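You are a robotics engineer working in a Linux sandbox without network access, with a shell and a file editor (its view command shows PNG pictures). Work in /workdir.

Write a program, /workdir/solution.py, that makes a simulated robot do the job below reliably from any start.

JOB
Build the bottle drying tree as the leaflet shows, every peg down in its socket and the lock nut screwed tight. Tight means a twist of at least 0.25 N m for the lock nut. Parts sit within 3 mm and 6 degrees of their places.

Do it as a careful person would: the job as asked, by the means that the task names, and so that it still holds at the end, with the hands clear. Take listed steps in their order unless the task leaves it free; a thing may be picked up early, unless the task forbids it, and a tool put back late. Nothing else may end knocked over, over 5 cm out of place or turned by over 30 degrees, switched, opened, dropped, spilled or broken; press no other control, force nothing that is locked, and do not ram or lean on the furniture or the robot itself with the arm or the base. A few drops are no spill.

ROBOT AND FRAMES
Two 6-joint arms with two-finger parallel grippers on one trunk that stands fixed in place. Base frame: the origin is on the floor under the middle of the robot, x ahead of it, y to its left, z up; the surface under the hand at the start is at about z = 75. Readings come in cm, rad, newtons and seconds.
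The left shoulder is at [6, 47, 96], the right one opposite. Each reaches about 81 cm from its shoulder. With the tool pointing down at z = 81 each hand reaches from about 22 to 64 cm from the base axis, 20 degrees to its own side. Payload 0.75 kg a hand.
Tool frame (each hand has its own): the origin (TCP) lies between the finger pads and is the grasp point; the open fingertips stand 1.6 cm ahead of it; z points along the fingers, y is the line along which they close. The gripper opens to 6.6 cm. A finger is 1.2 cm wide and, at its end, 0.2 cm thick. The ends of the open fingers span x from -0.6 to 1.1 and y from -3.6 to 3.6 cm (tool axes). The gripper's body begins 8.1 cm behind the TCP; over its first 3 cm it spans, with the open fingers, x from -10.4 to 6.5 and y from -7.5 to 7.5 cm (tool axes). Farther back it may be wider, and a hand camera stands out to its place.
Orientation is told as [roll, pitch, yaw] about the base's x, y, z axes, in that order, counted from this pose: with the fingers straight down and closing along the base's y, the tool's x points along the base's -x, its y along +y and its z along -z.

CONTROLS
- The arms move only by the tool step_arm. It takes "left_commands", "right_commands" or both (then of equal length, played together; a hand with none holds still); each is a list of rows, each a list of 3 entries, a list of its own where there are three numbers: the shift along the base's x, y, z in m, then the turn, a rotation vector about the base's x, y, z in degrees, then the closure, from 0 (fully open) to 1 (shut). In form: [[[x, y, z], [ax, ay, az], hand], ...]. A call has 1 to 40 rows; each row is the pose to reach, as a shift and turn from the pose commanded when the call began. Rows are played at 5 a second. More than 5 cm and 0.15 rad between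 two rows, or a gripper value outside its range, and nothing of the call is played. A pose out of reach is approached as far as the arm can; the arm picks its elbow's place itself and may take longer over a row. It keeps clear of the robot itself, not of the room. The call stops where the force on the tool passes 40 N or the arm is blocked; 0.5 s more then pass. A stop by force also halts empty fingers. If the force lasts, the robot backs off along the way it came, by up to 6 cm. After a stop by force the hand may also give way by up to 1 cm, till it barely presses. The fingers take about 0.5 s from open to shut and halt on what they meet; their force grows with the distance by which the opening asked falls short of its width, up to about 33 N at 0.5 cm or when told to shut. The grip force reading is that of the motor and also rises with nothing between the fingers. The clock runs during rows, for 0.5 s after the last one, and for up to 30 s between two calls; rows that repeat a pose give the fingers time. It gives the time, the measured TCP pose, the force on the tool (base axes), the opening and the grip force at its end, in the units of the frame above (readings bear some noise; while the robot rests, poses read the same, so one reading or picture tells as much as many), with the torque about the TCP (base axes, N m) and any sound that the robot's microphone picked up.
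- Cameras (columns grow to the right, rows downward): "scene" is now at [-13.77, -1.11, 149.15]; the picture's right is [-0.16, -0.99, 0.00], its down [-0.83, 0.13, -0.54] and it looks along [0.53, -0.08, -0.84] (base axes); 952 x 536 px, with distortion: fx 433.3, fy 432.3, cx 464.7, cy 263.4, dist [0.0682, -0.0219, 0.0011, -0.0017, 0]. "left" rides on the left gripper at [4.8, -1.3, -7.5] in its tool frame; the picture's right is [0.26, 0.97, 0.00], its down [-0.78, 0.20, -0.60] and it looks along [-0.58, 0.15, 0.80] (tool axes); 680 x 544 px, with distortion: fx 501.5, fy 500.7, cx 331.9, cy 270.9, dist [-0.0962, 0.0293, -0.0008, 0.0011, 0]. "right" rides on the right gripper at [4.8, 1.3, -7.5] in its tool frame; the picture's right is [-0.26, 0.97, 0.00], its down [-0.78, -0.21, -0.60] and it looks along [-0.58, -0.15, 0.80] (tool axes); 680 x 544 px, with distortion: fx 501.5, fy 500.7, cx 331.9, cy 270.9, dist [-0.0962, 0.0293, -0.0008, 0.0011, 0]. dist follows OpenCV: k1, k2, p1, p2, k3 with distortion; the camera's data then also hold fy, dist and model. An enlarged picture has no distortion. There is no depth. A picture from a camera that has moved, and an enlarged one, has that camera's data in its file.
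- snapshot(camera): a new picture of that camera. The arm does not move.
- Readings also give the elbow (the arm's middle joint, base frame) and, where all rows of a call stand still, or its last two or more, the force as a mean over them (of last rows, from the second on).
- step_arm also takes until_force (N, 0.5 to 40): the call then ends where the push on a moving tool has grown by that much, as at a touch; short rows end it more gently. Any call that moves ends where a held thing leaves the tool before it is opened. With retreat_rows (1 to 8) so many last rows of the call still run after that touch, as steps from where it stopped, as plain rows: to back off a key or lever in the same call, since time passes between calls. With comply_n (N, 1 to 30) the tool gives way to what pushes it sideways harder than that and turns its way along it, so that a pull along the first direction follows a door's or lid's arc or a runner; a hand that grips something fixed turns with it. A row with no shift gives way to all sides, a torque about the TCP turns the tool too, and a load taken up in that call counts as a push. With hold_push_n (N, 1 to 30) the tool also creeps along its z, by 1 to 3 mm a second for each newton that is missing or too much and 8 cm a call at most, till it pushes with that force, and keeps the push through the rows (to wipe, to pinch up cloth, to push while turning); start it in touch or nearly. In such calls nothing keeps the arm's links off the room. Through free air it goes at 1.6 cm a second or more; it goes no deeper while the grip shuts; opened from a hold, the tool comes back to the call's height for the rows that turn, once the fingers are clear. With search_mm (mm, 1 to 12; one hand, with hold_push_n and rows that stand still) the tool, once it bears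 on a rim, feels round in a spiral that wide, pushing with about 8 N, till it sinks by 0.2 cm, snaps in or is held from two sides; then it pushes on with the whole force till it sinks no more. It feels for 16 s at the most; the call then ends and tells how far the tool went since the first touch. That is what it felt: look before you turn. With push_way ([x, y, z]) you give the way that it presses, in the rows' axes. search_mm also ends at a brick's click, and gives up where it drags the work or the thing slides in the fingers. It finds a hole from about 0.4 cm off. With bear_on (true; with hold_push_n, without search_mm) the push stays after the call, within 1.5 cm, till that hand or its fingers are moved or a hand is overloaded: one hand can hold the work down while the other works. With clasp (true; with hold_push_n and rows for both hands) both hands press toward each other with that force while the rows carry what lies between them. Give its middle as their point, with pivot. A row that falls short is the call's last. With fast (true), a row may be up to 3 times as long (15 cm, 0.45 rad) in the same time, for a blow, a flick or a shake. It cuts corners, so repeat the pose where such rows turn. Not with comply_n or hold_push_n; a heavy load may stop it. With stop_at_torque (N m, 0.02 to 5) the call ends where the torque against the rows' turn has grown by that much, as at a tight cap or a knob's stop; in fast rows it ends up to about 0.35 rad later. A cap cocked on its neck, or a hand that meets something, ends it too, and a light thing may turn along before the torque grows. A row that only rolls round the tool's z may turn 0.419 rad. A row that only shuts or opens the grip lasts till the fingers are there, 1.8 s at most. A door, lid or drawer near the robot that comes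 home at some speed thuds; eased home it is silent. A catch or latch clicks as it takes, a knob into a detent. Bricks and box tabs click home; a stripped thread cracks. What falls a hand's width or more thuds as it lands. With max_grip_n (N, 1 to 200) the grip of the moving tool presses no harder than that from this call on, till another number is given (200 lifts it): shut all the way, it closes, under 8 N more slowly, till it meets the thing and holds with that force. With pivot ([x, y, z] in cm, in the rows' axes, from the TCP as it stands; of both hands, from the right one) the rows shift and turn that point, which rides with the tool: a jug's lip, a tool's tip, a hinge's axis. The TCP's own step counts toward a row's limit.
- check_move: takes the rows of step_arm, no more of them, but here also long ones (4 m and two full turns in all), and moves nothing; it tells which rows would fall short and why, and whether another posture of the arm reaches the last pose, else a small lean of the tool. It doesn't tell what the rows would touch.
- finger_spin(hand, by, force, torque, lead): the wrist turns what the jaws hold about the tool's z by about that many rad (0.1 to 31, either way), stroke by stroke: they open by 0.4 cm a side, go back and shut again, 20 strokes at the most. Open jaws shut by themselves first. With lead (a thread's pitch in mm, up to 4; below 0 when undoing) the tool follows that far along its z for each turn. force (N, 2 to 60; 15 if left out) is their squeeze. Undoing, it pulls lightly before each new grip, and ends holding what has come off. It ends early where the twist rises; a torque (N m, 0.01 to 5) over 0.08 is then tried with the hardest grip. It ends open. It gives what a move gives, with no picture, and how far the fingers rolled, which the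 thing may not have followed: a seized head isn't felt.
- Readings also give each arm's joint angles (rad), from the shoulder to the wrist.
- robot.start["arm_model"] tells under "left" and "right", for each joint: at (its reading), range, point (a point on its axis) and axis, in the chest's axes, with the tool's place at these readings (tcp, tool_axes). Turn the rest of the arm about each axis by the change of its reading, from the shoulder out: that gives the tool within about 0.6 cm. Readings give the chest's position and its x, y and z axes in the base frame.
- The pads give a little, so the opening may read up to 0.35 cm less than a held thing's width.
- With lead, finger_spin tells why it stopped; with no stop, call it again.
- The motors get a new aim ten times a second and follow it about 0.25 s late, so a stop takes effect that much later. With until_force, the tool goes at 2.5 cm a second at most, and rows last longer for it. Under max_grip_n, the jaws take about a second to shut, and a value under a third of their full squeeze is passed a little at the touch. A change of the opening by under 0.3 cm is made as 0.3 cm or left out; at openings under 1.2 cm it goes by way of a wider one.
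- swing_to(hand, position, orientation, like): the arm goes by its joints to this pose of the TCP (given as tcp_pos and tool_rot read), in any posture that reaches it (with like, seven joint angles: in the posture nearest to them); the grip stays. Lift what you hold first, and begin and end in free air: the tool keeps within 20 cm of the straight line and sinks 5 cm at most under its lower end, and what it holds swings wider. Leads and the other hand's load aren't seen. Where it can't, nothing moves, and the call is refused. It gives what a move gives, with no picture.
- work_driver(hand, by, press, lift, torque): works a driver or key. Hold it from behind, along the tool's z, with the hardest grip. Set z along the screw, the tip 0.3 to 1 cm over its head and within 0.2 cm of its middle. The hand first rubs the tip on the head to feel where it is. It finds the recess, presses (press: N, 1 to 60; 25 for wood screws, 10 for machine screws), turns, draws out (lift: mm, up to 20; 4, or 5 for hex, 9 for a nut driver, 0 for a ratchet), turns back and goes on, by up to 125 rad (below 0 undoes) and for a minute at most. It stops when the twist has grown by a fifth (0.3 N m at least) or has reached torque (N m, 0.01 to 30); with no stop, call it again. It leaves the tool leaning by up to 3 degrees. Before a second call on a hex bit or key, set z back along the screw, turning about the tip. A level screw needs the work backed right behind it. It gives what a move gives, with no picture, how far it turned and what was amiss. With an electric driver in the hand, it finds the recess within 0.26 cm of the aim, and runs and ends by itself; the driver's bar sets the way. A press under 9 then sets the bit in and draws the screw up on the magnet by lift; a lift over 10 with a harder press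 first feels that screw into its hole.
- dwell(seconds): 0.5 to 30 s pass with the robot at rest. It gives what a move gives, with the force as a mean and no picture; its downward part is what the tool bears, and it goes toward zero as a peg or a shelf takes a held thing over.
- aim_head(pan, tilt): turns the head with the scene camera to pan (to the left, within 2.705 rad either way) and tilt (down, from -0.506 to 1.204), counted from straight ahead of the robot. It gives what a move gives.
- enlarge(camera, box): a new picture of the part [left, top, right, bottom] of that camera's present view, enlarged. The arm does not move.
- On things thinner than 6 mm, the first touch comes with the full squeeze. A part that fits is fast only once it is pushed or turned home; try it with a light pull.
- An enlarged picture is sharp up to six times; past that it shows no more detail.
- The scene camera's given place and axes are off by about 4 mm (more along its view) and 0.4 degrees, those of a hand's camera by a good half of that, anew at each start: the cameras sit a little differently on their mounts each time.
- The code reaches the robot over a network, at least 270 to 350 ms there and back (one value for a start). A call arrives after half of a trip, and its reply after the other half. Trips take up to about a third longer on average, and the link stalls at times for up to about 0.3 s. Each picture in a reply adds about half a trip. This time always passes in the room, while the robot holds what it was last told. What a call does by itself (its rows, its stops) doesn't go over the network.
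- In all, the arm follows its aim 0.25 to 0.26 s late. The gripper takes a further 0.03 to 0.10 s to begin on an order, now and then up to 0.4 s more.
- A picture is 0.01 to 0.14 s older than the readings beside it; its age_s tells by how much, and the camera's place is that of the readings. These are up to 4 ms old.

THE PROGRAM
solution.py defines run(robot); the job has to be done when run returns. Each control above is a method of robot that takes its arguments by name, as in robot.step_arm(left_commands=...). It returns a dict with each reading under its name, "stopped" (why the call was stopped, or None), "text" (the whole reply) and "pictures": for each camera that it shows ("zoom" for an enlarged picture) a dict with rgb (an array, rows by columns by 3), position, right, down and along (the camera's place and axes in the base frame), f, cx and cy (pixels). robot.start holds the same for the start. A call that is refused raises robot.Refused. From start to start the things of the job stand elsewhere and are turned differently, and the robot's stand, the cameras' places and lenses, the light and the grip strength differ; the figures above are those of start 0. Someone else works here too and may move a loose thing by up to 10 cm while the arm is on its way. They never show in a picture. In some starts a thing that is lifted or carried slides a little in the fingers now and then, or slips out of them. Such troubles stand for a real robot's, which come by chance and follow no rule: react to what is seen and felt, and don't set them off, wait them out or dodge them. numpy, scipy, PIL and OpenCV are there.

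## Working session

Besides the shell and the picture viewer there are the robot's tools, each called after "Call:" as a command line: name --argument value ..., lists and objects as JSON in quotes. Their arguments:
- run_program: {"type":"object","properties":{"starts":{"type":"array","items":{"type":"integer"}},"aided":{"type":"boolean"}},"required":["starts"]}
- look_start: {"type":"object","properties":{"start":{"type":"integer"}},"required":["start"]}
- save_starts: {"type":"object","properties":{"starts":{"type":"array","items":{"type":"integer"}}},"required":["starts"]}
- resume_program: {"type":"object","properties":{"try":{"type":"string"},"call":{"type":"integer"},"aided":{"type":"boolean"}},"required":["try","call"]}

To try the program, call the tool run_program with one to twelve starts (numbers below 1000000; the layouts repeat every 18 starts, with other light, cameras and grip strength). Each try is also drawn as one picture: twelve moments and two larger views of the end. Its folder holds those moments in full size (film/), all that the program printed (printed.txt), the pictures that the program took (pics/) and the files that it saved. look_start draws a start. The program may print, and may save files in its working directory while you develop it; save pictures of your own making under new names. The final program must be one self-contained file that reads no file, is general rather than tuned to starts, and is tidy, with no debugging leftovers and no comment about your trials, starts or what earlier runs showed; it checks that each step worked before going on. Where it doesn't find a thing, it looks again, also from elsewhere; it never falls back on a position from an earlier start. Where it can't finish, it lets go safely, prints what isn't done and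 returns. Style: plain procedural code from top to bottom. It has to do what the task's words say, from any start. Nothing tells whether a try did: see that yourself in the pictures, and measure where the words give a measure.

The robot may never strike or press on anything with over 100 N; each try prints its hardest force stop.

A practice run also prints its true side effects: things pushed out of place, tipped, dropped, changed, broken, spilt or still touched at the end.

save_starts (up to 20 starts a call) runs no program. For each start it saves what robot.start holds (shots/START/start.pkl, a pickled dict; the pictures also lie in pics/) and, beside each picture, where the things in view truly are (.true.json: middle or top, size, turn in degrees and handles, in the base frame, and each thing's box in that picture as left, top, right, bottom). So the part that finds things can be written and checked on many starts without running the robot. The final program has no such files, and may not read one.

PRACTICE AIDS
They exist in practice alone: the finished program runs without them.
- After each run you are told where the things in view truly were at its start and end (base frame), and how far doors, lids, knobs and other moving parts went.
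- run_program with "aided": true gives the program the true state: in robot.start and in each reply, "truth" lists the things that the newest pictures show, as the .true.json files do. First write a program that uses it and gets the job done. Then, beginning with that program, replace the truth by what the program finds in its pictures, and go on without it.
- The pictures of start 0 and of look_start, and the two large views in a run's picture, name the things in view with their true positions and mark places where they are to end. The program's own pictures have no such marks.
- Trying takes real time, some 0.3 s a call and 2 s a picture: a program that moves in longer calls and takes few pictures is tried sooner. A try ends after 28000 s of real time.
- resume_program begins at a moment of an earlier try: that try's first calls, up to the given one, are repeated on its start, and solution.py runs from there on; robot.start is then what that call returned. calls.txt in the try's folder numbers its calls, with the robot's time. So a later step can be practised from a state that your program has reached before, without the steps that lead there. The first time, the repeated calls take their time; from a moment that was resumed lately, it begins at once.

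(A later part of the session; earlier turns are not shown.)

```bash
cd /workdir; cut -c1-260 runs/021_start0/log.txt | sed -n 1,140p
```

```text
[    0     0] STEP 1 False
[    5    44] find_lost 1 []
[    5    44] HUNT missing [] | base 0.91 [ 48. -10.] leaflet 0.79 [61.5 -9.8] nut 0.80 [30.2 -4.9] ring 0.98 [ 63.3 -36.3] ring 0.97 [ 36.9 -35. ] ring 0.94 [ 29.6 -36.7] red 0.89 [ 35.  -50.1] red 0.86 [ 53.2 -29.8] green 0.88 [ 50.9 -49.9] long rack 0.77 [5
[   24    58] travel left tcp [ 34.95   3.79 104.41] miss [0.1  0.05 0.04] [ 0.09 -0.14  0.15] F [-6.6, 11.5, -4.0] M [0.23, 0.28, -0.02] w 6.6 lead [  3  -6 -12   1  -6   0] ++---+
[   24    61] fit 2 surprise 8.0 cam 0.75,4.70 | base 0.89/3046 d0.57,0.5 ring 0.92/186 d0.65,0.2 red 0.85/697 d0.60,0.2 green 0.81/308 d0.69,0.3 long 0.96/264 d0.57,0.2
[   28    64] travel left tcp [ 42.38  11.38 100.93] miss [-0.01  0.04  0.13] [0.1  0.01 0.26] F [13.0, -11.6, 2.8] M [0.29, 0.19, -0.07] w 6.6 lead [ -3 -41   3   7  -8  -9] --++--
[   28    68] fit 3 surprise 3.0 cam 0.08,0.13 | base 0.82/3081 nut 0.95/309 ring 0.77/174 ring 0.91/202 red 0.76/372 red 0.73/344 green 0.82/425 long 0.71/210
[   33    72] travel left tcp [ 27.09  -2.71 100.82] miss [-0.09 -0.    0.01] [-0.01  0.31 -0.34] F [-2.1, 8.6, 0.4] M [0.23, 0.17, 0.11] w 6.6 lead [  4  -6 -14  -8   2   9] ++--++
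[   33    77] fit 4 surprise 4.9 cam 0.17,0.21 | base 0.87/3070 d0.15,0.1 red 0.84/221 d0.15,0.1 long 0.96/273 d0.17,0.1 long 0.79/166 d0.16,0.0 long 0.92/188 d0.17,0.0 short 0.94/173 d0.16,0.0
[   42    83] travel left tcp [ 28.01  56.04 107.81] miss [ 0.01  0.04 -0.19] [-0.27  0.01 -0.36] F [10.4, 2.3, 3.9] M [0.2, -0.29, 0.01] w 6.6 lead [  2 -20  -2   0   7   4] --+++-
[   47    90] travel right tcp [ 32.1  -21.23 104.34] miss [ 0.01  0.02 -0.  ] [-0.04 -0.2  -0.07] F [-6.4, -7.4, -2.4] M [-0.2, 0.29, -0.02] w 6.6 lead [  0   0 -15   2  -2  -2] ++---+
[   47    93] fit 5 surprise 4.9 cam 1.04,1.95 | base 0.89/3124 d0.18,0.2 nut 0.93/215 d0.18,0.1 red 0.82/1124 d0.21,0.1 long 0.86/205 d0.14,0.1 long 0.57/201 d0.13,0.1 long 0.93/193 d0.14,0.1 long 0.82/190 d0.14,0.1
[   51    97] travel right tcp [ 25.86 -13.35 100.62] miss [-0.1  -0.1  -0.14] [-0.17  0.54  0.23] F [-0.2, -0.7, 4.9] M [-0.2, 0.11, -0.07] w 6.6 lead [  4   0  -2 -11  -2  10] +++--+
[   51   100] fit 6 surprise 5.0 cam 0.36,0.31 | base 0.84/3114 d0.15,0.6 red 0.75/731 d0.15,0.1
[   56   104] travel right tcp [ 37.89 -30.35 100.67] miss [ 0.06 -0.03 -0.08] [-0.46  0.02 -0.12] F [12.1, 4.6, 3.3] M [-0.14, 0.32, 0.12] w 6.6 lead [ -6 -31   1  12  -2 -12] --++--
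[   56   108] fit 7 surprise 5.6 cam 0.10,0.15 | base 0.82/3039 d0.21,0.4 nut 0.85/532 d0.19,0.2 red 0.91/781 d0.26,0.2 long 0.78/188 d0.15,0.1 long 0.87/179 d0.14,0.1 long 0.79/181 d0.16,0.2 long 0.84/172 d0.14,0.2 long 0.77/164 d0.13,0.2 long 0.77/157 d0.13,
[   63   113] travel right tcp [ 27.9  -56.14 107.99] miss [-0.1  -0.14 -0.01] [-0.27  0.23 -0.28] F [2.7, -0.3, -6.1] M [-0.06, -0.33, 0.05] w 6.6 lead [ -2 -23 -15   0   2   4] ----++
[   70   120] travel left tcp [ 38.02   0.41 108.19] miss [ 0.2  -0.1   0.07] [-0.25 -0.28  0.19] F [-5.0, 8.7, -1.2] M [0.35, 0.09, 0.0] w 6.6 lead [ 5 -9 -8 -2 -5  4] ++---+
[   70   122] PLAN_SLEEVE ring [ 62.59 -36.9   76.15] az 57 tilt 55 down [-1.42  1.57  5.56] cpu 0.9
[   72   124] set_grip right tcp [ 27.9  -56.18 108.23]  F [4.5, -2.1, -2.7] M [-0.01, -0.19, 0.03] w 6.6 lead [ -1 -19 -10   0   1   3] ----++
[   79   130] travel right tcp [ 59.89 -41.04  81.45] miss [0.07 0.11 0.35] [ 0.05 -0.37 -0.04] F [-8.9, -0.2, 5.7] M [0.14, 0.08, 0.3] w 6.6 lead [  1   2 -16   7   3  -6] ++-+--
[   79   134] fit 8 surprise 3.2 cam 0.13,0.23 | ring 0.79/821 d0.21,0.6 red 0.82/358 d0.15,0.1
[   82   136] go right tcp [ 60.94 -39.12  79.31] miss [-0.02 -0.01 -0.13] [-0.08 -0.34  0.72] F [-14.3, 0.8, 6.1] M [0.15, 0.03, 0.33] w 6.6 lead [ 3 -7 -9 11 -6  4] ++-+--
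[   82   136] settle 0.13 right tcp [ 60.94 -39.12  79.31] miss [-0.02 -0.01 -0.13] [-0.08 -0.34  0.72] F [-14.3, 0.8, 6.1] M [0.15, 0.03, 0.33] w 6.6 lead [ 3 -7 -9 11 -6  4] ++-+--
[   84   138] go right tcp [ 62.13 -37.43  78.05] miss [ 0.05 -0.01  0.06] [-0.06 -0.07 -0.43] F [-13.7, -0.4, 6.6] M [0.15, -0.01, 0.31] w 6.6 lead [  1  -2 -15   4   4   6] ++-+-+
[   84   138] settle 0.08 right tcp [ 62.13 -37.43  78.05] miss [ 0.05 -0.01  0.06] [-0.06 -0.07 -0.43] F [-13.7, -0.4, 6.6] M [0.15, -0.01, 0.31] w 6.6 lead [  1  -2 -15   4   4   6] ++-+-+
[   86   140] set_grip right tcp [ 62.26 -37.4   78.  ]  F [-4.8, -0.2, 4.1] M [0.25, 0.04, 0.23] w 3.64 lead [ 1 -8 -7  5  0  0] ++-+-+
[   88   143] go right tcp [ 62.25 -37.39  81.44] miss [-0.01  0.01 -0.05] [0.07 0.2  0.  ] F [16.3, -0.4, -9.3] M [-0.16, -0.1, -0.31] w 3.64 lead [  1 -52   3   3   2   1] +-+-++
[   94   151] travel right tcp [ 29.66 -17.96  97.03] miss [ 0.07 -0.01  0.01] [ 0.1  -0.36  0.23] F [11.4, 7.8, -2.4] M [0.17, -0.24, -0.21] w 3.64 lead [  2 -36   1   3   5  -2] +-+-+-
[   94   158] fit 9 surprise 13.1 cam 0.08,0.16 0.06,0.09 | base 0.90/3516 nut 0.95/295 ring 0.88/838 red 0.86/692 ring 0.82/2047 d0.09,1.2
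[   94   158] LOOK_AT_HELD ring 0.82 pads [  0.13  -0.06   1.43 -20.73  53.82] rel [-17.34  -7.51  18.91 -22.73   8.55 -14.2 ] cpu 0.4
[  101   166] travel right tcp [ 47.27 -10.89 102.38] miss [-0.02 -0.09 -0.01] [ 0.22  0.27 -0.08] F [2.5, 1.0, 5.7] M [-0.08, 0.16, 0.28] w 3.64 lead [ 0  0 -4  0 -3 -1] -+++--
[  101   172] fit 10 surprise 3.4 cam 0.04,0.05 0.09,0.10 | base 0.75/1677 ring 0.95/252 red 0.84/195 red 0.84/782 long 0.96/155 ring 0.93/1217 d0.14,0.3
[  101   172] LOOK_AT_HELD ring 0.93 pads [  0.23  -0.09   1.48 -20.86  54.12] rel [-0.06 -0.11 24.21  0.42  0.08 -0.04] cpu 0.5
[  104   175] go right tcp [ 47.34 -10.74 100.15] miss [ 0.03  0.03 -0.06] [-0.32  0.02  0.12] F [3.3, -0.2, 5.0] M [-0.09, 0.22, 0.3] w 3.64 lead [  1  -3   3  12  -5 -10] ++++--
[  104   175] settle 0.07 right tcp [ 47.34 -10.74 100.15] miss [ 0.03  0.03 -0.06] [-0.32  0.02  0.12] F [3.3, -0.2, 5.0] M [-0.09, 0.22, 0.3] w 3.64 lead [  1  -3   3  12  -5 -10] ++++--
[  106   177] BEAR miss [-0.03  0.04 -0.08  0.04 -0.13  0.17] M [-0.12, 0.19, 0.29] w 3.64 cpu 0.0
[  106   177] PRESS [-0.02  0.05 21.32 -0.13 -0.04  0.17] F [2.9, -0.7, 8.5] cpu 0.0
[  107   181] set_grip right tcp [ 47.29 -10.73  99.42]  F [3.0, -0.1, 9.3] M [-0.1, 0.18, 0.26] w 3.71 lead [ 1  2  0 -2 -2  3] ++++--
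[  110   185] BEAR miss [-0.1  -0.1  -1.36 -0.75  1.37 -0.12] M [0.09, -0.24, -0.26] w 3.71 cpu 0.0
[  110   185] PRESS [-0.15 -0.12 20.03  1.38  0.74 -0.11] F [-0.9, 1.0, 3.1] cpu 0.0
[  111   186] set_grip right tcp [ 47.21 -10.88  98.12]  F [-1.5, 0.5, 4.4] M [0.0, -0.35, -0.32] w 3.64 lead [ 3 -1  1 -8  2  6] +++-++
[  113   190] BEAR miss [-0.11 -0.05 -0.78 -0.4   0.47  0.15] M [-0.01, 0.13, 0.3] w 3.64 cpu 0.0
[  113   190] PRESS [-0.13 -0.06 18.33  0.47  0.4   0.15] F [3.0, 0.8, 4.8] cpu 0.0
[  113   190] SLIP_ON True cpu 0.0
[  118   199] go right tcp [ 47.2  -10.75  85.34] miss [-0.12  0.02 -0.03] [-0.06  0.16  0.01] F [2.0, -0.3, 4.7] M [0.12, 0.03, 0.23] w 3.64 lead [  0  -1   0   8   6 -11] +++++-
[  120   201] set_grip right tcp [ 47.19 -10.76  85.33]  F [0.6, 1.4, 1.3] M [-0.22, -0.06, -0.11] w 4.95 lead [ 0 -1  0  9  6 -9] +++++-
[  123   205] go right tcp [ 45.47 -15.28  88.78] miss [-0.05  0.04 -0.08] [0.05 0.17 0.08] F [11.7, 8.6, -8.3] M [-0.16, -0.1, -0.28] w 4.95 lead [ -2 -43   3   1   3   5] --+-++
[  123   212] fit 11 surprise 8.5 cam 0.07,0.13 0.06,0.09 0.04,0.03 | base 0.88/8091 ring 0.91/448 d0.14,0.4 ring 0.96/257 red 0.83/197 red 0.81/908 long 0.68/290 long 0.73/265 long 0.88/242 long 0.80/222 short 0.90/251
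[  123   212] LOWER_SLEEVE ring 0.91 low 7.3 [-0.01  0.    1.88 -0.04 -0.01 -0.  ] base [ 47.42 -10.39  76.23] -0.2 cpu 0.8
[  123   212] STEP 2 False
[  123   213] PLAN_SLEEVE red [ 34.04 -50.32  75.39] az -108 tilt 30 down [-2.63  3.14 10.35] cpu 0.1
[  128   215] set_grip right tcp [ 45.45 -15.36  88.75]  F [-1.2, -1.7, -0.2] M [0.23, 0.1, 0.19] w 6.6 lead [ -2 -41   1   0   5   9] --+-++
[  140   226] travel right tcp [ 34.7  -49.33  84.86] miss [-0.19  0.09 -0.04] [ 0.03  0.16 -0.11] F [12.9, 2.7, -5.1] M [-0.03, 0.3, -0.08] w 6.6 lead [ -4 -31  -1  -2   2   3] --+-++
[  140   228] fit 12 surprise 6.7 cam 0.03,0.10 | red 0.80/2223 d0.28,0.9
[  142   231] go right tcp [ 34.17 -50.39  82.16] miss [ 0.06 -0.05  0.09] [-0.19 -0.22  0.05] F [4.0, 0.2, 6.4] M [-0.05, 0.32, -0.11] w 6.6 lead [-4  4  1  3 -3  0] -++--+
[  142   231] settle 0.13 right tcp [ 34.17 -50.39  82.16] miss [ 0.06 -0.05  0.09] [-0.19 -0.22  0.05] F [4.0, 0.2, 6.4] M [-0.05, 0.32, -0.11] w 6.6 lead [-4  4  1  3 -3  0] -++--+
[  144   233] go right tcp [ 33.75 -51.01  79.52] miss [-0.   -0.01 -0.16] [-0.07  0.23 -0.34] F [1.8, 1.7, 5.9] M [-0.06, 0.31, -0.15] w 6.6 lead [-3 -4  5  1 -4 -5] -++--+
[  146   234] settle 0.05 right tcp [ 33.75 -51.03  79.64] miss [-0.   -0.03 -0.03] [ 0.08 -0.05  0.18] F [11.8, 1.5, -7.0] M [-0.14, 0.2, -0.05] w 6.6 lead [ -2 -32   3   1   0  -4] --+---
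[  148   237] set_grip right tcp [ 33.7  -51.04  79.64]  F [9.1, 0.5, -0.2] M [-0.11, 0.15, -0.01] w 3.89 lead [  1 -32   3  -5  -1   5] --+---
[  150   242] go right tcp [ 33.75 -50.95  83.11] miss [ 0.05  0.09 -0.03] [ 0.3  -0.24 -0.05] F [-1.0, 0.3, -10.4] M [0.01, -0.24, 0.08] w 3.89 lead [  1 -31 -14   0   8  -2] ---++-
[  160   258] travel right tcp [ 47.14 -10.6  104.89] miss [-0.02 -0.    0.06] [ 0.3  -0.03 -0.08] F [-13.0, -11.6, -5.6] M [-0.29, 0.22, -0.04] w 3.89 lead [  2  -3 -20   2  -1  -5] ++-+--
[  160   264] fit 13 surprise 4.6 cam 0.01,0.02 0.12,0.26 | base 0.88/1370 ring 0.95/263 red 0.81/784 long 0.97/158 long 0.92/211 long 0.85/176 long 0.80/155 long 0.92/233 long 0.85/217 red 0.80/3942 d0.14,0.8
[  160   264] LOOK_AT_HELD red 0.80 pads [  -0.05   -0.08    3.67 -135.03   30.29] rel [-0.06  0.1  24.47  0.64 -0.5   0.28] cpu 0.6
[  164   267] go right tcp [ 47.13 -10.63 102.35] miss [-0.01 -0.06 -0.26] [-0.37  0.31  0.25] F [1.8, 1.1, 5.6] M [-0.16, 0.33, 0.0] w 3.89 lead [ 2 -7  1 -2 -5  4] +++--+
[  167   271] settle 0.11 right tcp [ 47.09 -10.56 102.71] miss [-0.05  0.01  0.1 ] [ 0.16 -0.13 -0.21] F [14.0, 13.6, 2.7] M [-0.06, 0.14, 0.0] w 3.89 lead [ -5 -46  -4   6   0 -11] --++--
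[  169   275] BEAR miss [ 0.02 -0.18  0.01 -0.03  0.23  0.25] M [-0.18, 0.24, -0.02] w 3.89 cpu 0.0
[  169   275] PRESS [-0.   -0.18 21.41  0.23  0.03  0.25] F [0.6, -0.1, 6.0] cpu 0.0
[  170   279] set_grip right tcp [ 47.15 -10.72 101.89]  F [-1.6, -0.8, 4.2] M [-0.06, 0.27, 0.01] w 3.94 lead [-1 -1 -2 -1 -3  2] -+++--
[  173   286] BEAR miss [-0.01 -0.03 -1.21 -0.93  0.89  0.13] M [0.18, -0.41, 0.0] w 3.94 cpu 0.0
[  173   286] PRESS [-0.08 -0.1  20.19  0.89  0.93  0.12] F [-0.6, -1.4, 1.6] cpu 0.0
[  174   290] set_grip right tcp [ 47.11 -10.59 100.67]  F [0.7, -0.8, 1.9] M [0.2, -0.12, 0.02] w 3.89 lead [ 2 -2 -3  4  7  2] +++-++
[  176   295] BEAR miss [-0.02 -0.06 -0.43 -0.61  0.41  0.16] M [-0.12, 0.27, -0.03] w 3.89 cpu 0.0
[  176   295] PRESS [-0.06 -0.1  18.83  0.4   0.61  0.16] F [4.4, 2.6, 6.3] cpu 0.0
[  176   295] SLIP_ON True cpu 0.1
[  180   305] go right tcp [ 47.13 -10.59  91.16] miss [-0.02 -0.01  0.3 ] [ 0.08 -0.21  0.25] F [0.6, 1.3, 6.4] M [-0.37, 0.33, 0.0] w 3.89 lead [ 4 -1 -3  3 -3 -3] ++++--
[  181   309] set_grip right tcp [ 47.13 -10.6   91.12]  F [-0.1, -0.9, -1.1] M [0.18, -0.13, -0.02] w 5.2 lead [ 4 -1 -4  3 -2 -2] ++++--
[  185   312] go right tcp [ 45.15 -12.76  96.56] miss [ 0.21 -0.06  0.27] [ 0.51 -0.23 -0.25] F [11.4, 11.2, -1.8] M [0.2, -0.21, 0.0] w 5.2 lead [  0 -41   0  -4   0   4] --+-++
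[  185   319] fit 14 surprise 5.2 cam 0.07,0.06 0.02,0.03 0.01,0.01 | base 0.90/7596 ring 0.93/179 ring 0.95/265 red 0.78/2286 d0.11,0.7 red 0.82/1840 long 0.87/245
[  185   319] LOWER_SLEEVE red 0.78 low 10.4 [-0.02 -0.01  3.89 -0.12 -0.09 -0.63] base [ 47.36 -10.42  76.24] -0.2 cpu 1.0
[  185   319] STEP 3 False
[  190   322] travel left tcp [34.16  4.33 96.7 ] miss [-0.  -0.1  0.1] [ 0.1  -0.16  0.18] F [8.9, -12.9, 0.1] M [0.29, 0.21, 0.06] w 6.6 lead [  1 -41   5   7 -12  -8] +-+--+
[  190   322] PLAN_TURN 36 base [ 47.36 -10.42  76.24] az 23 tilt 35 cpu 0.0
[  191   324] set_grip right tcp [ 45.09 -12.93  96.64]  F [11.6, 9.6, -1.8] M [0.01, 0.03, -0.01] w 2.6 lead [  1 -39  -1   1  -4   5] --+-++
[  194   327] travel right tcp [ 44.07 -11.8  103.93] miss [0.   0.02 0.11] [ 0.33 -0.13  0.17] F [-9.7, -11.6, -5.3] M [0.25, -0.11, 0.09] w 2.6 lead [  4  -1 -17  -7   4   7] ++--++
[  194   330] fit 15 surprise 1.6 cam 0.04,0.07 0.05,0.14 | base 0.82/3136 red 0.79/1037 red 0.80/637
[  198   333] go right tcp [ 45.79 -11.07 101.41] miss [0.12 0.03 0.05] [ 0.13 -0.17 -0.39] F [-11.1, -11.3, -4.0] M [0.17, -0.16, 0.06] w 2.6 lead [ -2  -5 -12  -1   0  -4] -+---+
[  198   333] settle 0.14 right tcp [ 45.79 -11.07 101.41] miss [0.12 0.03 0.05] [ 0.13 -0.17 -0.39] F [-11.1, -11.3, -4.0] M [0.17, -0.16, 0.06] w 2.6 lead [ -2  -5 -12  -1   0  -4] -+---+
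[  200   334] go right tcp [ 46.86 -10.56  99.35] miss [-0.13 -0.03  0.03] [-0.27  0.23  0.24] F [-10.5, -10.8, -1.6] M [-0.26, 0.21, -0.13] w 2.6 lead [ -2  -4 -12  -1  -8  -1] -+-+--
[  204   339] settle 0.18 right tcp [ 46.89 -10.42  99.2 ] miss [-0.09  0.11 -0.12] [-0.18  0.01  0.29] F [1.9, 1.6, 6.1] M [-0.19, 0.28, -0.15] w 2.62 lead [ 1 -6  0  2 -3 -1] ++++--
[  205   342] set_grip right tcp [ 46.96 -10.47  99.19]  F [0.8, 1.2, 6.8] M [-0.25, 0.18, -0.41] w 2.36 lead [  1  -7   1   8  -3 -21] ++++--
[  205   342] TROUBLE Trouble('the fingers have missed the stud')
[  205   342] STEP 3 True
[  207   344] set_grip right tcp [ 46.95 -10.46  99.21]  F [-1.4, -0.2, 0.3] M [-0.09, 0.0, -0.03] w 3.72 lead [  1  -7   1   8  -4 -35] ++++--
[  214   349] travel left tcp [ 27.85  55.9  107.93] miss [-0.15 -0.1  -0.07] [-0.21  0.53  0.14] F [9.9, 2.4, 2.6] M [0.22, -0.25, 0.03] w 6.6 lead [ -1 -22   2   1  -2  -3] --+++-
[  221   355] travel right tcp [ 27.97 -56.12 107.89] miss [-0.03 -0.12 -0.11] [ 0.17  0.27 -0.03] F [9.8, -2.1, 1.9] M [-0.23, -0.28, -0.01] w 3.72 lead [  4 -26   0   1   4   3] --+++-
[  221   365] find_lost 16 []
[  221   365] HUNT missing [] | base 0.91 [ 47.4 -10.4] leaflet 0.79 [ 61.  -10.3] nut 0.80 [29.7 -5.2] ring 0.98 [ 36.  -35.2] ring 0.93 [ 28.7 -36.9] red 0.87 [ 52.5 -30.2] green 0.88 [ 50.  -50.4] long rack 0.73 [51.6 17.4] short rack 0.77 [39.4 17.5] cpu 2
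[  232   373] travel left tcp [34.23  4.48 96.64] miss [0.04 0.03 0.02] [ 0.02  0.19 -0.  ] F [-6.6, 11.6, -0.8] M [0.07, 0.02, 0.01] w 6.6 lead [  4  -6  -7  -2 -13   3] ++---+
[  232   373] PLAN_TURN 36 base [ 47.4  -10.38  76.25] az 23 tilt 35 cpu 0.0
[  233   375] set_grip right tcp [ 27.85 -56.06 107.93]  F [2.9, -2.0, -1.5] M [-0.06, -0.35, 0.06] w 2.62 lead [  2 -21  -2   3   1   3] --+++-
[  240   381] travel right tcp [ 44.11 -11.9  103.79] miss [-0.03 -0.1  -0.04] [-0.15  0.24 -0.27] F [-9.3, -10.9, -3.6] M [-0.03, 0.11, -0.01] w 2.62 lead [  2  -4 -11  -3  -9   0] ++---+
[  240   385] fit 17 surprise 1.4 cam 0.05,0.09 0.05,0.10 | base 0.83/3142 red 0.82/1045 red 0.82/638
[  243   387] go right tcp [ 45.42 -10.99 101.24] miss [-0.29  0.09 -0.13] [-0.17  0.1   0.05] F [-10.7, -11.4, -2.1] M [-0.23, 0.26, -0.13] w 2.62 lead [ -5  -2 -18   2  -8  -7] -+---+
[  244   388] settle 0.1 right tcp [ 45.77 -11.01 101.39] miss [0.06 0.07 0.02] [ 0.43 -0.28 -0.05] F [-7.6, -7.1, -1.0] M [-0.31, 0.18, -0.11] w 2.62 lead [ -2  -2 -20   3   4  -4] -+-+--
[  247   391] go right tcp [ 47.15 -10.42  99.43] miss [0.13 0.1  0.1 ] [ 0.33 -0.14 -0.09] F [-10.6, -10.2, -1.0] M [-0.28, 0.21, -0.13] w 2.62 lead [ -1  -5 -14   0  -5  -4] -+----
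[  250   394] settle 0.09 right tcp [ 47.06 -10.47  99.38] miss [0.04 0.05 0.06] [ 0.12 -0.22  0.14] F [-11.2, -11.9, -2.9] M [0.01, -0.09, 0.03] w 2.62 lead [  2  -3 -16  -4   3   5] ++--++
[  252   397] set_grip right tcp [ 47.22 -10.45  99.77]  F [-7.8, -9.1, 0.0] M [0.25, -0.1, 0.14] w 0.88 lead [ 3 -2 -8 -1 -1  0] ++--++
[  256   407] BEAR miss [-0.07  0.05  0.05  0.03  0.02  0.17] M [0.05, -0.16, 0.11] w 0.88 cpu 0.0
[  258   409] set_grip right tcp [ 47.23 -10.48  99.81]  F [-2.3, -2.7, -1.9] M [0.14, -0.23, -0.08] w 2.58 lead [-2 -1 -1  2 -3  1] -+++--
[  261   413] go right tcp [ 45.79 -13.   103.97] miss [0.02 0.01 0.1 ] [ 0.03 -0.18  0.04] F [12.0, 8.9, 0.4] M [0.24, -0.19, -0.13] w 2.58 lead [ -2 -42  -1  -1   2   6] --+-++
[  261   419] fit 18 surprise 0.9 cam 0.02,0.03 0.01,0.01 | base 0.69/6163 d0.11,0.2 ring 0.69/228 d0.11,0.2 ring 0.94/478 red 0.26/2194 d0.11,0.2 red 0.87/1836 green 0.79/163 short 0.98/192 short 0.98/190
[  261   419] fit 18 surprise 0.9 cam 0.02,0.03 0.01,0.01 | base 0.69/6139 d0.11,0.3 ring 0.69/231 d0.11,0.3 ring 0.94/478 red 0.26/2194 d0.11,0.3 red 0.87/1836 green 0.79/163 short 0.98/192 short 0.98/190
[  261   420] fit 18 surprise 0.9 cam 0.02,0.03 0.01,0.01 | base 0.69/6149 d0.11,0.2 ring 0.69/231 d0.11,0.2 ring 0.94/478 red 0.26/2194 d0.11,0.2 red 0.87/1836 green 0.79/163 short 0.98/192 short 0.98/190
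[  261   420] TURN_BASE base [ 47.31 -10.43  76.24] 36.5 cpu 2.6
[  267   424] travel right tcp [ 33.13 -15.83  97.24] miss [-0.12 -0.09  0.08] [-0.02  0.16 -0.21] F [10.7, 11.1, 0.7] M [-0.02, 0.11, -0.02] w 2.58 lead [  2 -31  -2  -3  -2   1] +-+-++
[  268   426] set_grip right tcp [ 33.02 -15.84  97.21]  F [5.2, 5.2, -3.2] M [0.24, -0.18, 0.06] w 6.58 lead [  0 -31  -3  -1  -5  -3] +-+-++
[  268   426] PLAN_PEG long [48.89 24.04 76.16] az -28 tilt 0 cpu 0.2
[  270   427] set_grip left tcp [34.31  4.11 96.64]  F [0.1, -0.9, 1.5] M [0.16, -0.05, -0.02] w 2.99 lead [  1 -14   0   1  -6   1] ++---+
[  274   430] travel left tcp [48.82 24.11 92.73] miss [-0.16  0.03  0.07] [-0.14 -0.27 -0.02] F [-14.1, 6.7, -1.3] M [-0.07, -0.28, 0.0] w 2.99 lead [ -2   2 -21   1  10  -3] -+-++-
[  274   433] fit 19 surprise 7.6 cam 0.23,0.30 | long 0.78/188 d0.13,0.2 long 0.65/221 d0.13,0.2 long 1.00/309 d0.13,0.2 long 0.93/362 d0.12,0.2 long 0.89/353 d0.12,0.2
[  276   435] go left tcp [48.96 23.76 89.68] miss [ 0.04 -0.16 -0.03] [-0.09 -0.04  0.02] F [3.0, -0.9, 4.4] M [0.11, 0.3, 0.05] w 2.99 lead [ 1 -7  5 -2 -9 -1] +++--+
[  276   435] settle 0.17 left tcp [48.96 23.76 89.68] miss [ 0.04 -0.16 -0.03] [-0.09 -0.04  0.02] F [3.0, -0.9, 4.4] M [0.11, 0.3, 0.05] w 2.99 lead [ 1 -7  5 -2 -9 -1] +++--+
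[  278   436] go left tcp [48.87 23.96 87.03] miss [-0.05  0.04 -0.18] [ 0.   -0.25 -0.17] F [2.8, -1.9, 3.8] M [0.07, 0.28, 0.12] w 2.99 lead [-2 -1 -5  1  3 -2] -++---
[  280   437] settle 0.12 left tcp [48.83 23.95 87.14] miss [-0.09  0.03 -0.07] [ 0.13  0.14 -0.05] F [-14.1, 7.0, -0.4] M [-0.11, -0.28, -0.06] w 2.99 lead [ -2  -2 -16   2   7   0] -+-+++
[  281   439] set_grip left tcp [48.85 23.94 87.16]  F [-14.3, 7.7, 0.0] M [-0.07, -0.3, 0.01] w 1.04 lead [  0  -4 -13  -2   3   4] -+-+++
[  284   442] go left tcp [48.9  23.98 90.81] miss [0.05 0.04 0.15] [ 0.13 -0.18  0.05] F [1.2, -1.2, -7.3] M [0.01, -0.15, -0.01] w 1.04 lead [  0 -46 -14   2   5   1] ---+++
[  292   452] travel left tcp [40.65 -1.24 93.61] miss [ 0.02  0.01 -0.02] [ 0.15 -0.09  0.05] F [-8.7, 14.3, 0.8] M [0.29, 0.11, 0.08] w 1.04 lead [  1  -3 -16   5  -6  -5] ++---+
[  292   458] fit 20 surprise 4.8 cam 0.09,0.04 0.04,0.18 | base 0.67/4514 ring 0.61/299 red 0.22/2365 red 0.67/348 green 0.16/164 long 0.92/163 long 0.84/889 d0.28,0.4
[  292   458] fit 20 surprise 4.8 cam 0.09,0.04 0.04,0.18 | base 0.67/4507 ring 0.62/299 red 0.22/2365 red 0.68/348 green 0.16/164 long 0.92/163 long 0.84/889 d0.28,0.4
[  292   459] fit 20 surprise 4.8 cam 0.09,0.04 0.04,0.17 | base 0.68/4507 ring 0.62/299 red 0.22/2365 red 0.68/348 green 0.16/164 long 0.92/163 long 0.84/889 d0.28,0.4
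[  292   459]   REJECTED
[  292   466] fit 21 surprise 5.9 cam 0.12,0.14 0.06,0.21 | base 0.66/4487 ring 0.62/300 red 0.25/2371 red 0.75/319 long 0.91/158 long 0.84/866 d0.37,0.6
[  292   467] fit 21 surprise 5.7 cam 0.13,0.14 0.07,0.20 | base 0.66/4487 ring 0.62/300 red 0.24/2371 red 0.75/319 long 0.90/161 long 0.84/866 d0.37,0.6
[  292   468] fit 21 surprise 5.8 cam 0.12,0.14 0.06,0.20 | base 0.66/4487 ring 0.62/300 red 0.25/2371 red 0.75/319 long 0.90/161 long 0.84/866 d0.37,0.6
[  292   468]   REJECTED
[  292   468] TROUBLE Trouble('the long peg is not seen at its place')
[  292   468] STEP 3 True
[  299   471] set_grip left tcp [40.72 -1.39 93.7 ]  F [-4.5, 7.5, 0.9] M [0.25, 0.15, 0.03] w 1.04 lead [  1  -5 -12   1  -2  -1] ++---+
[  307   480] travel left tcp [ 28.01  56.07 107.91] miss [ 0.01  0.07 -0.09] [-0.41  0.63 -0.04] F [-2.2, 0.4, 1.7] M [0.06, -0.26, -0.02] w 1.04 lead [ 3 -3  3  0 -1  3] -++++-
```

```bash
cd /workdir && ls w/ | tr '\n' ' '; grep -n -i "stud" w/e2*.py w/e19*.py 2>/dev/null | head -20; cat w/dev.py w/rf.py w/zf.py
```

```text
a.png an2.py an3.py an4.py an5.py b.png ba.py cam.py d1.txt d2.txt debug.py det.py dev.py dims.py dims2.py dry.py e1.py e10.py e11.py e2.py e3.py e4.py e5.py e6.py e7.py e8.py e9.py kp.py kp2.py lib0.py mont.py mot.py o1.txt o2.txt pnp.pkl reg.py rf.py sheet0.png sheet1.png sheet2.png sub.py t.py zf.py import glob,json,pickle,sys,time,os
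from PIL import Image
for _f in sorted(glob.glob('/workdir/src/[0-9]*.py')): exec(compile(open(_f).read(),_f,'exec'))
np.set_printoptions(precision=2,suppress=True,linewidth=200)
def loadpic(path):
    path=path[:-4] if path.endswith('.png') else path
    d=json.load(open(path+'.json')); d['rgb']=np.array(Image.open(path+'.png').convert('RGB')); return d
class Fake:
    def __init__(s,n): s.start=pickle.load(open(f'/workdir/shots/{n%18}/start.pkl','rb'))
def survey_job(run,n):
    job=new_job(Fake(n)); fs=sorted(glob.glob(f'/workdir/runs/{run}_start{n}/pics/*.png'))[3:]
    for h,arm in job['arms'].items(): arm['read']=backward(h,frame([28,-58*SIDE[h],108],tool_axes(-0.4*SIDE[h],0)))
    P=[loadpic(f) for f in fs[:4]]; cam=job['cameras']['scene']; cam['anchor']=told_pose(P[0])
    V=[make_view(job,cam,p) for p in P]; job['overview']=V[0]
    return job,V
def truth(n): return json.load(open(f'/workdir/shots/{n%18}/pics/000_scene.true.json'))['things']
def overlay(job,view,things,sc=1,crop=False):
    follow(job,[view])
    im=cv2.resize(view['rgb'],None,fx=sc,fy=sc,interpolation=cv2.INTER_CUBIC); allp=[]
    for t in things:
        k=shown(job,view,t)
        if len(k)==0: continue
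        P,uv,n,d,l=outline(view,t['shape'],pose_of(job,t),k); gap,cl=seek_edges(view,uv,n,1.2); allp.append(uv)
        for (u,v),g,c in zip(uv,gap,cl):
            cv2.circle(im,(int((u+.5)*sc*16-8),int((v+.5)*sc*16-8)),18,(0,255,0) if abs(g)<1.8 and c>.25 else (0,200,255),-1,cv2.LINE_AA,4)
    if crop and allp:
        a=np.vstack(allp)*sc; lo=np.maximum(a.min(0)-25,0).astype(int); hi=(a.max(0)+25).astype(int); im=im[lo[1]:hi[1],lo[0]:hi[0]]
    return im
def sheet(ims,path,cols=3,cell=None):
    if cell:
        ims=[cv2.resize(i,None,fx=min(cell/i.shape[1],cell/i.shape[0]),fy=min(cell/i.shape[1],cell/i.shape[0]),interpolation=cv2.INTER_AREA) for i in ims]
    w=max(i.shape[1] for i in ims);h=max(i.shape[0] for i in ims)
    M=np.zeros((h*((len(ims)+cols-1)//cols),w*cols,3),np.uint8)
    for k,i in enumerate(ims): M[k//cols*h:k//cols*h+i.shape[0],k%cols*w:k%cols*w+i.shape[1]]=i
    Image.fromarray(M).save(path)
POST={0:(47,-10.4),2:(57,-5.4),6:(57,-5.4),3:(47,-15.4),16:(47,-15.4),8:(52,-5.4),11:(52,-5.4),17:(52,-5.4),9:(47,-.4),12:(52,-.4)}
def post(n): return np.array([*POST.get(n%18,(47,-5.4)),76.2])
def loadfit(run,n):
    job,views,groups=pickle.load(open(f'/workdir/runs/{run}/f{n:03d}.pkl','rb'))
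    job.setdefault('all',job['things'])
    for t in job['all']: t['shape']=SHAPES[t['kind']]; t.setdefault('placed',False); t.setdefault('lost',False)
    for v in views:
        if v['rgb'].ndim<3: v['rgb']=cv2.imdecode(v['rgb'],1)
        v['soft']=cv2.GaussianBlur(v['rgb'].astype(np.float32),(0,0),0.9)
    return job,views,groups
# rf.py run n [n..] : replay fits; overlay before/after
exec(open('w/dev.py').read())
ims=[]; both=os.environ.get('BOTH'); crop=bool(os.environ.get('CROP'))
for n in sys.argv[2:]:
    job,views,groups=loadfit(sys.argv[1],int(n)); T=[t for g in groups for t in g]
    if both: ims+=[overlay(job,v,T,crop=crop) for v in views]
    t0=time.time(); r=fit(job,views,groups); adopt(job,r); print(n,'%.1fs'%(time.time()-t0),'surprise %.1f'%r['surprise'],' '.join('%s %.2f/%d'%(t['kind'],t['match'],t['seen']) for t in T if t['seen']>150))
    ims+=[overlay(job,v,T,crop=crop) for v in views]
sheet(ims,'w/a.png',int(os.environ.get('COLS',2)),int(os.environ.get('CELL',700)))
# zf.py run:n:kind[:z] ... : refit, zoom on the held (or nearest placed/any) thing of that kind in every view, raw|overlay
exec(open('w/dev.py').read())
ims=[]; R=int(os.environ.get('R',380)); W=float(os.environ.get('W',4))
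for a in sys.argv[1:]:
    run,n,kind,*z=a.split(':'); job,views,groups=loadfit(run,int(n)); T=[t for g in groups for t in g]
    if not os.environ.get('PRE'): adopt(job,fit(job,views,groups))
    follow(job,views)
    c=[t for t in T if t['kind']==kind]; t=([t for t in c if 'hand' in t['parent']] or [min(c,key=lambda t:norm(pose_of(job,t)[:3,3]-views[0]['pose'][:3,3]-12*views[0]['pose'][:3,2]))])[0]
    P=pose_of(job,t); print(a,P[:3,3],'yaw %.1f'%(heading(P[:3,0])/DEG),'tilt',P[:2,2]/DEG,'match %.2f'%t.get('match',0),'base',pose_of(job,job['base'])[:3,3],'yaw %.1f'%(heading(pose_of(job,job['base'])[:3,0])/DEG))
    for v in views:
        uv,d=project(v,place(P,Z*float(z[0] if z else 1))); sc=R/2/(W*v['focal'][0]/d[0])
        raw=cv2.resize(v['rgb'],None,fx=sc,fy=sc,interpolation=cv2.INTER_CUBIC); g=dict(v); g['rgb']=(255*(v['rgb']/255.)**0.6).astype(np.uint8); raw=(255*(raw/255.)**0.6).astype(np.uint8)
        ims+=[cv2.getRectSubPix(i,(R,R),tuple(map(float,uv[0]*sc))) for i in (raw,overlay(job,g,T,sc))]
sheet(ims,'w/a.png',int(os.environ.get('COLS',4)))
```

```bash
cd /workdir && for s in 0 1 2 3 5 6 9 10 12 13 16; do echo "== $s"; grep -A14 "PLAN_TURN" runs/021_start$s/log.txt | grep -E "PLAN_TURN|w [012]\.[0-9]+ lead|BEAR|TURN_BASE" | grep -v -E "^.{14}(travel|go|settle)" | cut -c1-150 | head -14; done
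```

```text
== 0
[  190   322] PLAN_TURN 36 base [ 47.36 -10.42  76.24] az 23 tilt 35 cpu 0.0
[  191   324] set_grip right tcp [ 45.09 -12.93  96.64]  F [11.6, 9.6, -1.8] M [0.01, 0.03, -0.01] w 2.6 lead [  1 -39  -1   1  -4   5] --+-++
[  205   342] set_grip right tcp [ 46.96 -10.47  99.19]  F [0.8, 1.2, 6.8] M [-0.25, 0.18, -0.41] w 2.36 lead [  1  -7   1   8  -3 -21] ++++--
[  232   373] PLAN_TURN 36 base [ 47.4  -10.38  76.25] az 23 tilt 35 cpu 0.0
[  233   375] set_grip right tcp [ 27.85 -56.06 107.93]  F [2.9, -2.0, -1.5] M [-0.06, -0.35, 0.06] w 2.62 lead [  2 -21  -2   3   1   3] --+++-
[  252   397] set_grip right tcp [ 47.22 -10.45  99.77]  F [-7.8, -9.1, 0.0] M [0.25, -0.1, 0.14] w 0.88 lead [ 3 -2 -8 -1 -1  0] ++--++
[  256   407] BEAR miss [-0.07  0.05  0.05  0.03  0.02  0.17] M [0.05, -0.16, 0.11] w 0.88 cpu 0.0
[  258   409] set_grip right tcp [ 47.23 -10.48  99.81]  F [-2.3, -2.7, -1.9] M [0.14, -0.23, -0.08] w 2.58 lead [-2 -1 -1  2 -3  1] -+++--
== 1
[  191   339] PLAN_TURN 38 base [47.59 -4.6  76.19] az 27 tilt 35 cpu 0.0
[  192   341] set_grip right tcp [44.58 -7.92 94.1 ]  F [9.9, 11.1, -2.2] M [-0.13, 0.03, 0.01] w 2.58 lead [ -1 -38  -3  -3  -1   5] --+-++
[  206   368] set_grip right tcp [47.09 -4.76 99.82]  F [8.3, 13.3, -0.6] M [-0.15, 0.12, -0.12] w 0.88 lead [ -5 -39  -2   1   1  -2] --++-+
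[  211   378] BEAR miss [ 0.04 -0.07  0.1   0.12  0.06  0.26] M [-0.41, 0.18, 0.05] w 0.88 cpu 0.0
[  212   379] set_grip right tcp [47.42 -5.11 99.34]  F [-0.4, -1.0, 2.1] M [-0.06, 0.21, 0.01] w 2.58 lead [ 0 -8 -1  0 -4  2] -+++--
== 2
[  189   346] PLAN_TURN 44 base [57.54 -5.25 76.34] az 17 tilt 40 cpu 0.0
[  191   348] set_grip right tcp [54.6  -8.48 94.37]  F [10.3, 7.9, -3.7] M [0.0, 0.13, -0.02] w 2.6 lead [  2 -49  -6 -12   3  14] --+++-
[  202   364] set_grip right tcp [57.09 -5.27 99.47]  F [-14.6, -14.2, 0.1] M [0.16, -0.17, -0.16] w 2.17 lead [ -1 -10  -6  -9  -8  -6] -+-+--
[  228   394] PLAN_TURN 44 base [57.55 -5.23 76.35] az 17 tilt 40 cpu 0.0
[  230   395] set_grip right tcp [ 27.68 -56.02 107.86]  F [2.3, -1.7, -2.2] M [-0.04, -0.29, 0.04] w 2.58 lead [ -2 -19  -5   2   2   1] --+++-
[  244   414] set_grip right tcp [57.11 -5.27 99.49]  F [-13.4, -12.5, 0.6] M [0.0, -0.15, -0.24] w 2.17 lead [ -2  -7 -13  -2  -2 -10] -+-+--
[  271   449] PLAN_TURN 44 base [57.54 -5.22 76.36] az 17 tilt 40 cpu 0.0
[  273   450] set_grip right tcp [ 27.72 -55.88 107.96]  F [6.6, -3.2, 2.1] M [0.13, 0.2, 0.01] w 2.58 lead [ -2 -19  -3   0  -2  -1] --+++-
[  288   470] set_grip right tcp [57.06 -5.25 99.46]  F [-20.4, -18.6, 0.7] M [0.08, -0.22, -0.16] w 2.17 lead [ -4 -13  -1  -2 -16  -9] -+-+--
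[  315   502] PLAN_TURN 43 base [57.54 -5.24 76.36] az 17 tilt 40 cpu 0.0
[  316   505] set_grip right tcp [ 27.78 -55.92 108.  ]  F [3.2, 0.0, -2.7] M [-0.22, -0.25, -0.03] w 2.58 lead [ -4 -20  -2   1  -2  -3] --+++-
[  333   525] set_grip right tcp [56.96 -5.27 99.4 ]  F [18.1, 17.7, -0.3] M [0.02, -0.21, -0.21] w 2.21 lead [  2 -54  -1   0  -1 -15] +-+-++
[  360   558] PLAN_TURN 43 base [57.52 -5.23 76.37] az 18 tilt 40 cpu 0.0
[  362   559] set_grip right tcp [ 27.79 -56.03 107.93]  F [11.1, -1.5, 6.3] M [-0.03, 0.27, -0.05] w 2.6 lead [  4 -21  -2  -4  -1   2] --+++-
== 3
[  197   315] PLAN_TURN 34 base [ 47.18 -15.15  76.18] az 21 tilt 35 cpu 0.1
[  198   316] set_grip right tcp [ 44.68 -17.9   95.83]  F [5.9, 5.4, -3.8] M [0.08, -0.3, -0.07] w 2.62 lead [  1 -35  -7  -7   3   6] --+-++
[  209   332] set_grip right tcp [ 46.88 -15.26  99.35]  F [-8.4, -3.6, 5.8] M [-0.4, 0.27, -0.2] w 2.14 lead [  1  -3 -10  -5  -4   7] -+---+
[  236   364] PLAN_TURN 34 base [ 47.18 -15.11  76.19] az 21 tilt 35 cpu 0.0
[  237   365] set_grip right tcp [ 27.97 -55.78 108.21]  F [5.5, -2.4, 2.2] M [-0.03, -0.14, 0.02] w 2.62 lead [ -7 -19   3   0  -3 -10] --+++-
[  252   385] set_grip right tcp [ 47.07 -15.24  99.64]  F [-9.2, -7.4, 1.2] M [0.28, -0.23, 0.11] w 0.89 lead [-2 -3 -5  3 -6 -3] -+---+
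[  256   393] BEAR miss [-0.06 -0.01  0.06  0.29 -0.05  0.03] M [0.08, -0.39, -0.16] w 0.89 cpu 0.0
[  258   395] set_grip right tcp [ 47.12 -15.36  99.38]  F [1.5, 0.5, 4.4] M [-0.03, 0.07, 0.04] w 2.6 lead [-2 -5 -1  0 -2 -2] -+++--
== 5
[  228   371] PLAN_TURN 40 base [47.73 -5.27 76.22] az 25 tilt 35 cpu 0.0
[  230   372] set_grip right tcp [44.29 -7.93 94.5 ]  F [5.2, 7.8, -4.1] M [0.19, -0.26, 0.0] w 2.6 lead [  0 -41  -2 -10   1   5] +-+++-
[  242   388] set_grip right tcp [47.46 -5.31 99.8 ]  F [-8.1, -6.2, 1.2] M [0.31, -0.34, 0.03] w 0.88 lead [-4 -2 -6 -2  3 -8] -+--+-
[  246   396] BEAR miss [-0.03 -0.13  0.01 -0.24  0.16  0.07] M [-0.43, 0.32, 0.17] w 0.88 cpu 0.0
[  248   399] set_grip right tcp [47.57 -5.61 99.53]  F [1.5, 0.5, 5.0] M [-0.13, 0.29, 0.1] w 2.58 lead [-1 -4 -3  3 -3 -3] -+++--
== 6
[  227   414] PLAN_TURN 43 base [57.43 -5.61 76.15] az 17 tilt 40 cpu 0.0
[  229   416] set_grip right tcp [54.09 -9.04 93.05]  F [8.8, 7.9, -3.0] M [0.05, -0.24, -0.04] w 2.6 lead [ -1 -46  -5  -1  -1   4] --+++-
[  245   437] set_grip right tcp [56.94 -5.74 99.41]  F [7.7, 6.9, 0.0] M [0.1, -0.27, -0.15] w 2.15 lead [ -2 -53  11  -3 -13 -10] --++--
[  272   471] PLAN_TURN 43 base [57.41 -5.58 76.16] az 17 tilt 40 cpu 0.0
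[  274   473] set_grip right tcp [ 27.75 -55.81 107.76]  F [6.1, -0.2, 0.7] M [-0.2, -0.24, -0.04] w 2.62 lead [ -5 -22   1   1  -1  -4] --+++-
[  293   495] set_grip right tcp [56.85 -5.71 99.88]  F [12.5, 12.1, -0.9] M [-0.29, 0.11, -0.16] w 0.87 lead [  3 -46 -20  -5  -4   3] +----+
[  297   505] BEAR miss [-0.05  0.07  0.02  0.17 -0.02  0.01] M [0.12, -0.32, -0.09] w 0.87 cpu 0.0
[  299   509] set_grip right tcp [57.   -6.02 99.46]  F [-7.3, -3.0, 1.8] M [0.05, -0.14, -0.09] w 2.6 lead [-1 -6 -2 -2 -7  3] -+++--
[  457   737] PLAN_TURN 40 base [57.34 -5.72 76.07] az 19 tilt 40 cpu 0.0
[  459   739] set_grip right tcp [ 27.68 -55.93 107.97]  F [8.1, -2.9, 4.3] M [0.14, 0.26, -0.01] w 2.58 lead [ -3 -15  -4   2  -3  -1] --+++-
[  474   761] set_grip right tcp [57.02 -5.86 99.1 ]  F [-18.9, -17.7, 0.1] M [0.06, -0.2, -0.22] w 2.22 lead [ -2  -8 -12  -1  -2  -9] -+-+--
[  568   879] PLAN_TURN 39 base [57.41 -5.74 76.08] az 19 tilt 40 cpu 0.0
[  569   880] set_grip right tcp [ 27.65 -55.89 107.86]  F [1.6, -1.5, -2.6] M [0.0, -0.3, 0.0] w 2.6 lead [ -1 -12  -9   2   1   4] --+++-
[  588   895] set_grip right tcp [56.97 -5.91 99.26]  F [12.1, 12.5, 1.1] M [-0.1, -0.11, -0.28] w 2.17 lead [  0 -51   1  -7  -3  -5] --++--
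== 9
[  241   376] PLAN_TURN 40 base [47.78  0.06 76.34] az 28 tilt 35 cpu 0.0
[  242   377] set_grip right tcp [44.66 -3.06 94.38]  F [7.4, 7.1, -4.2] M [0.23, -0.12, -0.01] w 2.6 lead [ -1 -40   0   1  -5  -4] +-+-++
[  257   396] set_grip right tcp [47.34 -0.12 99.78]  F [-7.9, -10.1, 1.7] M [0.38, -0.02, 0.11] w 0.87 lead [ -3  -2 -13   2   1  -9] ++--+-
[  261   405] BEAR miss [-0.05 -0.03  0.09 -0.    0.07  0.21] M [0.13, 0.01, 0.07] w 0.87 cpu 0.0
[  263   408] set_grip right tcp [47.62 -0.36 99.33]  F [-10.9, -9.1, 0.8] M [-0.14, 0.21, 0.13] w 2.58 lead [-3 -8 -5  0 -6 -3] -+++--
== 10
[  225   388] PLAN_TURN 38 base [46.88 -5.84 76.11] az 26 tilt 35 cpu 0.0
[  226   390] set_grip right tcp [43.8  -7.97 94.08]  F [9.2, 8.9, -3.3] M [0.15, -0.07, 0.04] w 2.6 lead [ -1 -41   0  10  -3  -9] +-+++-
[  240   410] set_grip right tcp [46.53 -5.96 99.59]  F [-5.1, -3.2, 4.1] M [0.16, -0.23, 0.05] w 0.88 lead [-2 -1 -9 -4  4  2] -+-++-
[  244   419] BEAR miss [-0.09 -0.06  0.05  0.06 -0.17  0.23] M [-0.11, 0.24, 0.13] w 0.88 cpu 0.0
[  246   422] set_grip right tcp [46.73 -6.2  99.19]  F [-6.6, -5.2, 1.0] M [-0.12, 0.27, 0.14] w 2.58 lead [ -4  -5 -12   4   2  -1] -+++--
== 12
[  191   328] PLAN_TURN 44 base [52.09  0.12 76.23] az 23 tilt 40 cpu 0.0
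[  193   329] set_grip right tcp [48.88 -2.74 94.2 ]  F [10.8, 13.5, -0.8] M [-0.28, 0.14, -0.05] w 2.58 lead [  0 -44  -4   1  -1  -7] +-+-++
[  209   348] set_grip right tcp [51.68  0.04 99.41]  F [-8.3, -8.5, 1.4] M [0.18, 0.0, -0.19] w 2.18 lead [ -2 -10  -7   2  -2 -15] -+---+
[  235   378] PLAN_TURN 44 base [52.06  0.19 76.26] az 23 tilt 40 cpu 0.0
[  236   379] set_grip right tcp [ 27.81 -55.93 107.96]  F [3.5, -2.8, 1.7] M [0.03, -0.14, 0.02] w 2.58 lead [ -3 -18  -3   1   1  -2] --+++-
[  255   399] set_grip right tcp [51.57  0.01 99.92]  F [9.6, 11.7, 0.0] M [0.04, -0.1, -0.02] w 0.88 lead [ -4 -43   3  -4  -8  -1] --++--
[  260   409] BEAR miss [-0.13  0.07  0.07  0.23 -0.1   0.01] M [-0.07, -0.02, 0.03] w 0.88 cpu 0.0
[  262   413] set_grip right tcp [51.65 -0.17 99.99]  F [-0.5, -1.0, -0.5] M [-0.09, -0.03, -0.02] w 2.58 lead [-6 -2 -6 -3 -2  1] -+++--
== 13
[  192   353] PLAN_TURN 39 base [47.29 -5.33 76.23] az 26 tilt 35 cpu 0.1
[  194   355] set_grip right tcp [44.3  -8.75 94.05]  F [3.9, 2.6, -5.5] M [0.3, -0.15, 0.0] w 2.59 lead [  0 -37  -5  -5  -3   7] --+-+-
[  207   376] set_grip right tcp [46.77 -5.44 99.16]  F [0.6, 3.9, 8.5] M [-0.39, 0.14, -0.49] w 2.43 lead [ 2 -4 -4  0  0 -6] +++--+
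[  234   406] PLAN_TURN 39 base [47.3  -5.3  76.23] az 26 tilt 35 cpu 0.1
[  235   409] set_grip right tcp [ 27.77 -56.08 107.98]  F [4.1, -0.5, -1.5] M [-0.21, -0.23, -0.04] w 2.62 lead [  4 -14  -6  -1   1   6] --+++-
[  252   434] set_grip right tcp [47.01 -5.4  99.74]  F [-6.1, -4.4, 5.0] M [0.0, -0.08, 0.05] w 0.9 lead [-4 -2 -2 -7 -1  2] -+--++
[  257   443] BEAR miss [-0.11 -0.04  0.11  0.05 -0.04 -0.07] M [-0.26, 0.28, 0.11] w 0.9 cpu 0.0
[  259   446] set_grip right tcp [46.99 -5.58 99.85]  F [-6.1, -5.4, -2.2] M [0.24, -0.12, -0.06] w 2.59 lead [-6  0 -2  1 -7 -1] -+++--
== 16
[  205   339] PLAN_TURN 33 base [ 46.96 -15.7   76.19] az 21 tilt 35 cpu 0.0
[  207   340] set_grip right tcp [ 44.55 -18.26  96.14]  F [5.5, 4.7, -3.9] M [0.12, -0.29, -0.03] w 2.59 lead [ -2 -36  -2   4  -5  -2] --+-++
[  218   354] set_grip right tcp [ 46.55 -15.76  99.34]  F [-9.7, -5.7, 1.0] M [0.05, 0.06, -0.27] w 2.18 lead [ -5   1 -16  -1  -1 -17] -+---+
[  245   385] PLAN_TURN 33 base [ 46.97 -15.67  76.19] az 21 tilt 35 cpu 0.0
[  246   386] set_grip right tcp [ 27.67 -56.   108.  ]  F [3.3, 0.5, -2.5] M [-0.21, -0.25, -0.04] w 2.56 lead [  5 -16  -6  -1  -1   4] --+++-
[  261   404] set_grip right tcp [ 46.6  -15.75  99.33]  F [-4.6, -2.2, 6.6] M [-0.29, 0.28, -0.27] w 2.19 lead [ -4  -6  -5  -6 -11  -7] -+---+
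[  288   434] PLAN_TURN 32 base [ 46.97 -15.67  76.2 ] az 21 tilt 35 cpu 0.0
[  289   435] set_grip right tcp [ 27.79 -56.   107.95]  F [5.3, -1.9, -1.1] M [0.0, -0.35, -0.05] w 2.59 lead [  0 -19  -4   1  -2  -3] --+++-
[  302   452] set_grip right tcp [ 46.61 -15.73  99.42]  F [-9.1, -5.3, 4.1] M [-0.23, 0.14, -0.27] w 2.1 lead [ -5  -2 -13   2  -2 -15] -+---+
[  329   483] PLAN_TURN 32 base [ 46.97 -15.66  76.2 ] az 21 tilt 35 cpu 0.0
[  331   485] set_grip right tcp [ 27.74 -55.98 108.02]  F [3.9, 0.6, -1.2] M [-0.21, -0.24, -0.03] w 2.59 lead [  4 -17  -4  -1  -2   3] --+++-
[  347   503] set_grip right tcp [ 46.51 -15.78  99.34]  F [6.1, 8.2, 0.2] M [0.14, -0.4, -0.24] w 2.21 lead [ -3 -39   0  -6   1  -6] --+-+-
[  374   536] PLAN_TURN 32 base [ 46.93 -15.67  76.21] az 22 tilt 35 cpu 0.0
[  375   538] set_grip right tcp [ 27.79 -55.96 107.95]  F [2.3, -0.6, -3.1] M [-0.08, -0.33, -0.03] w 2.59 lead [  0 -17  -5   1   2   0] --+++-
```

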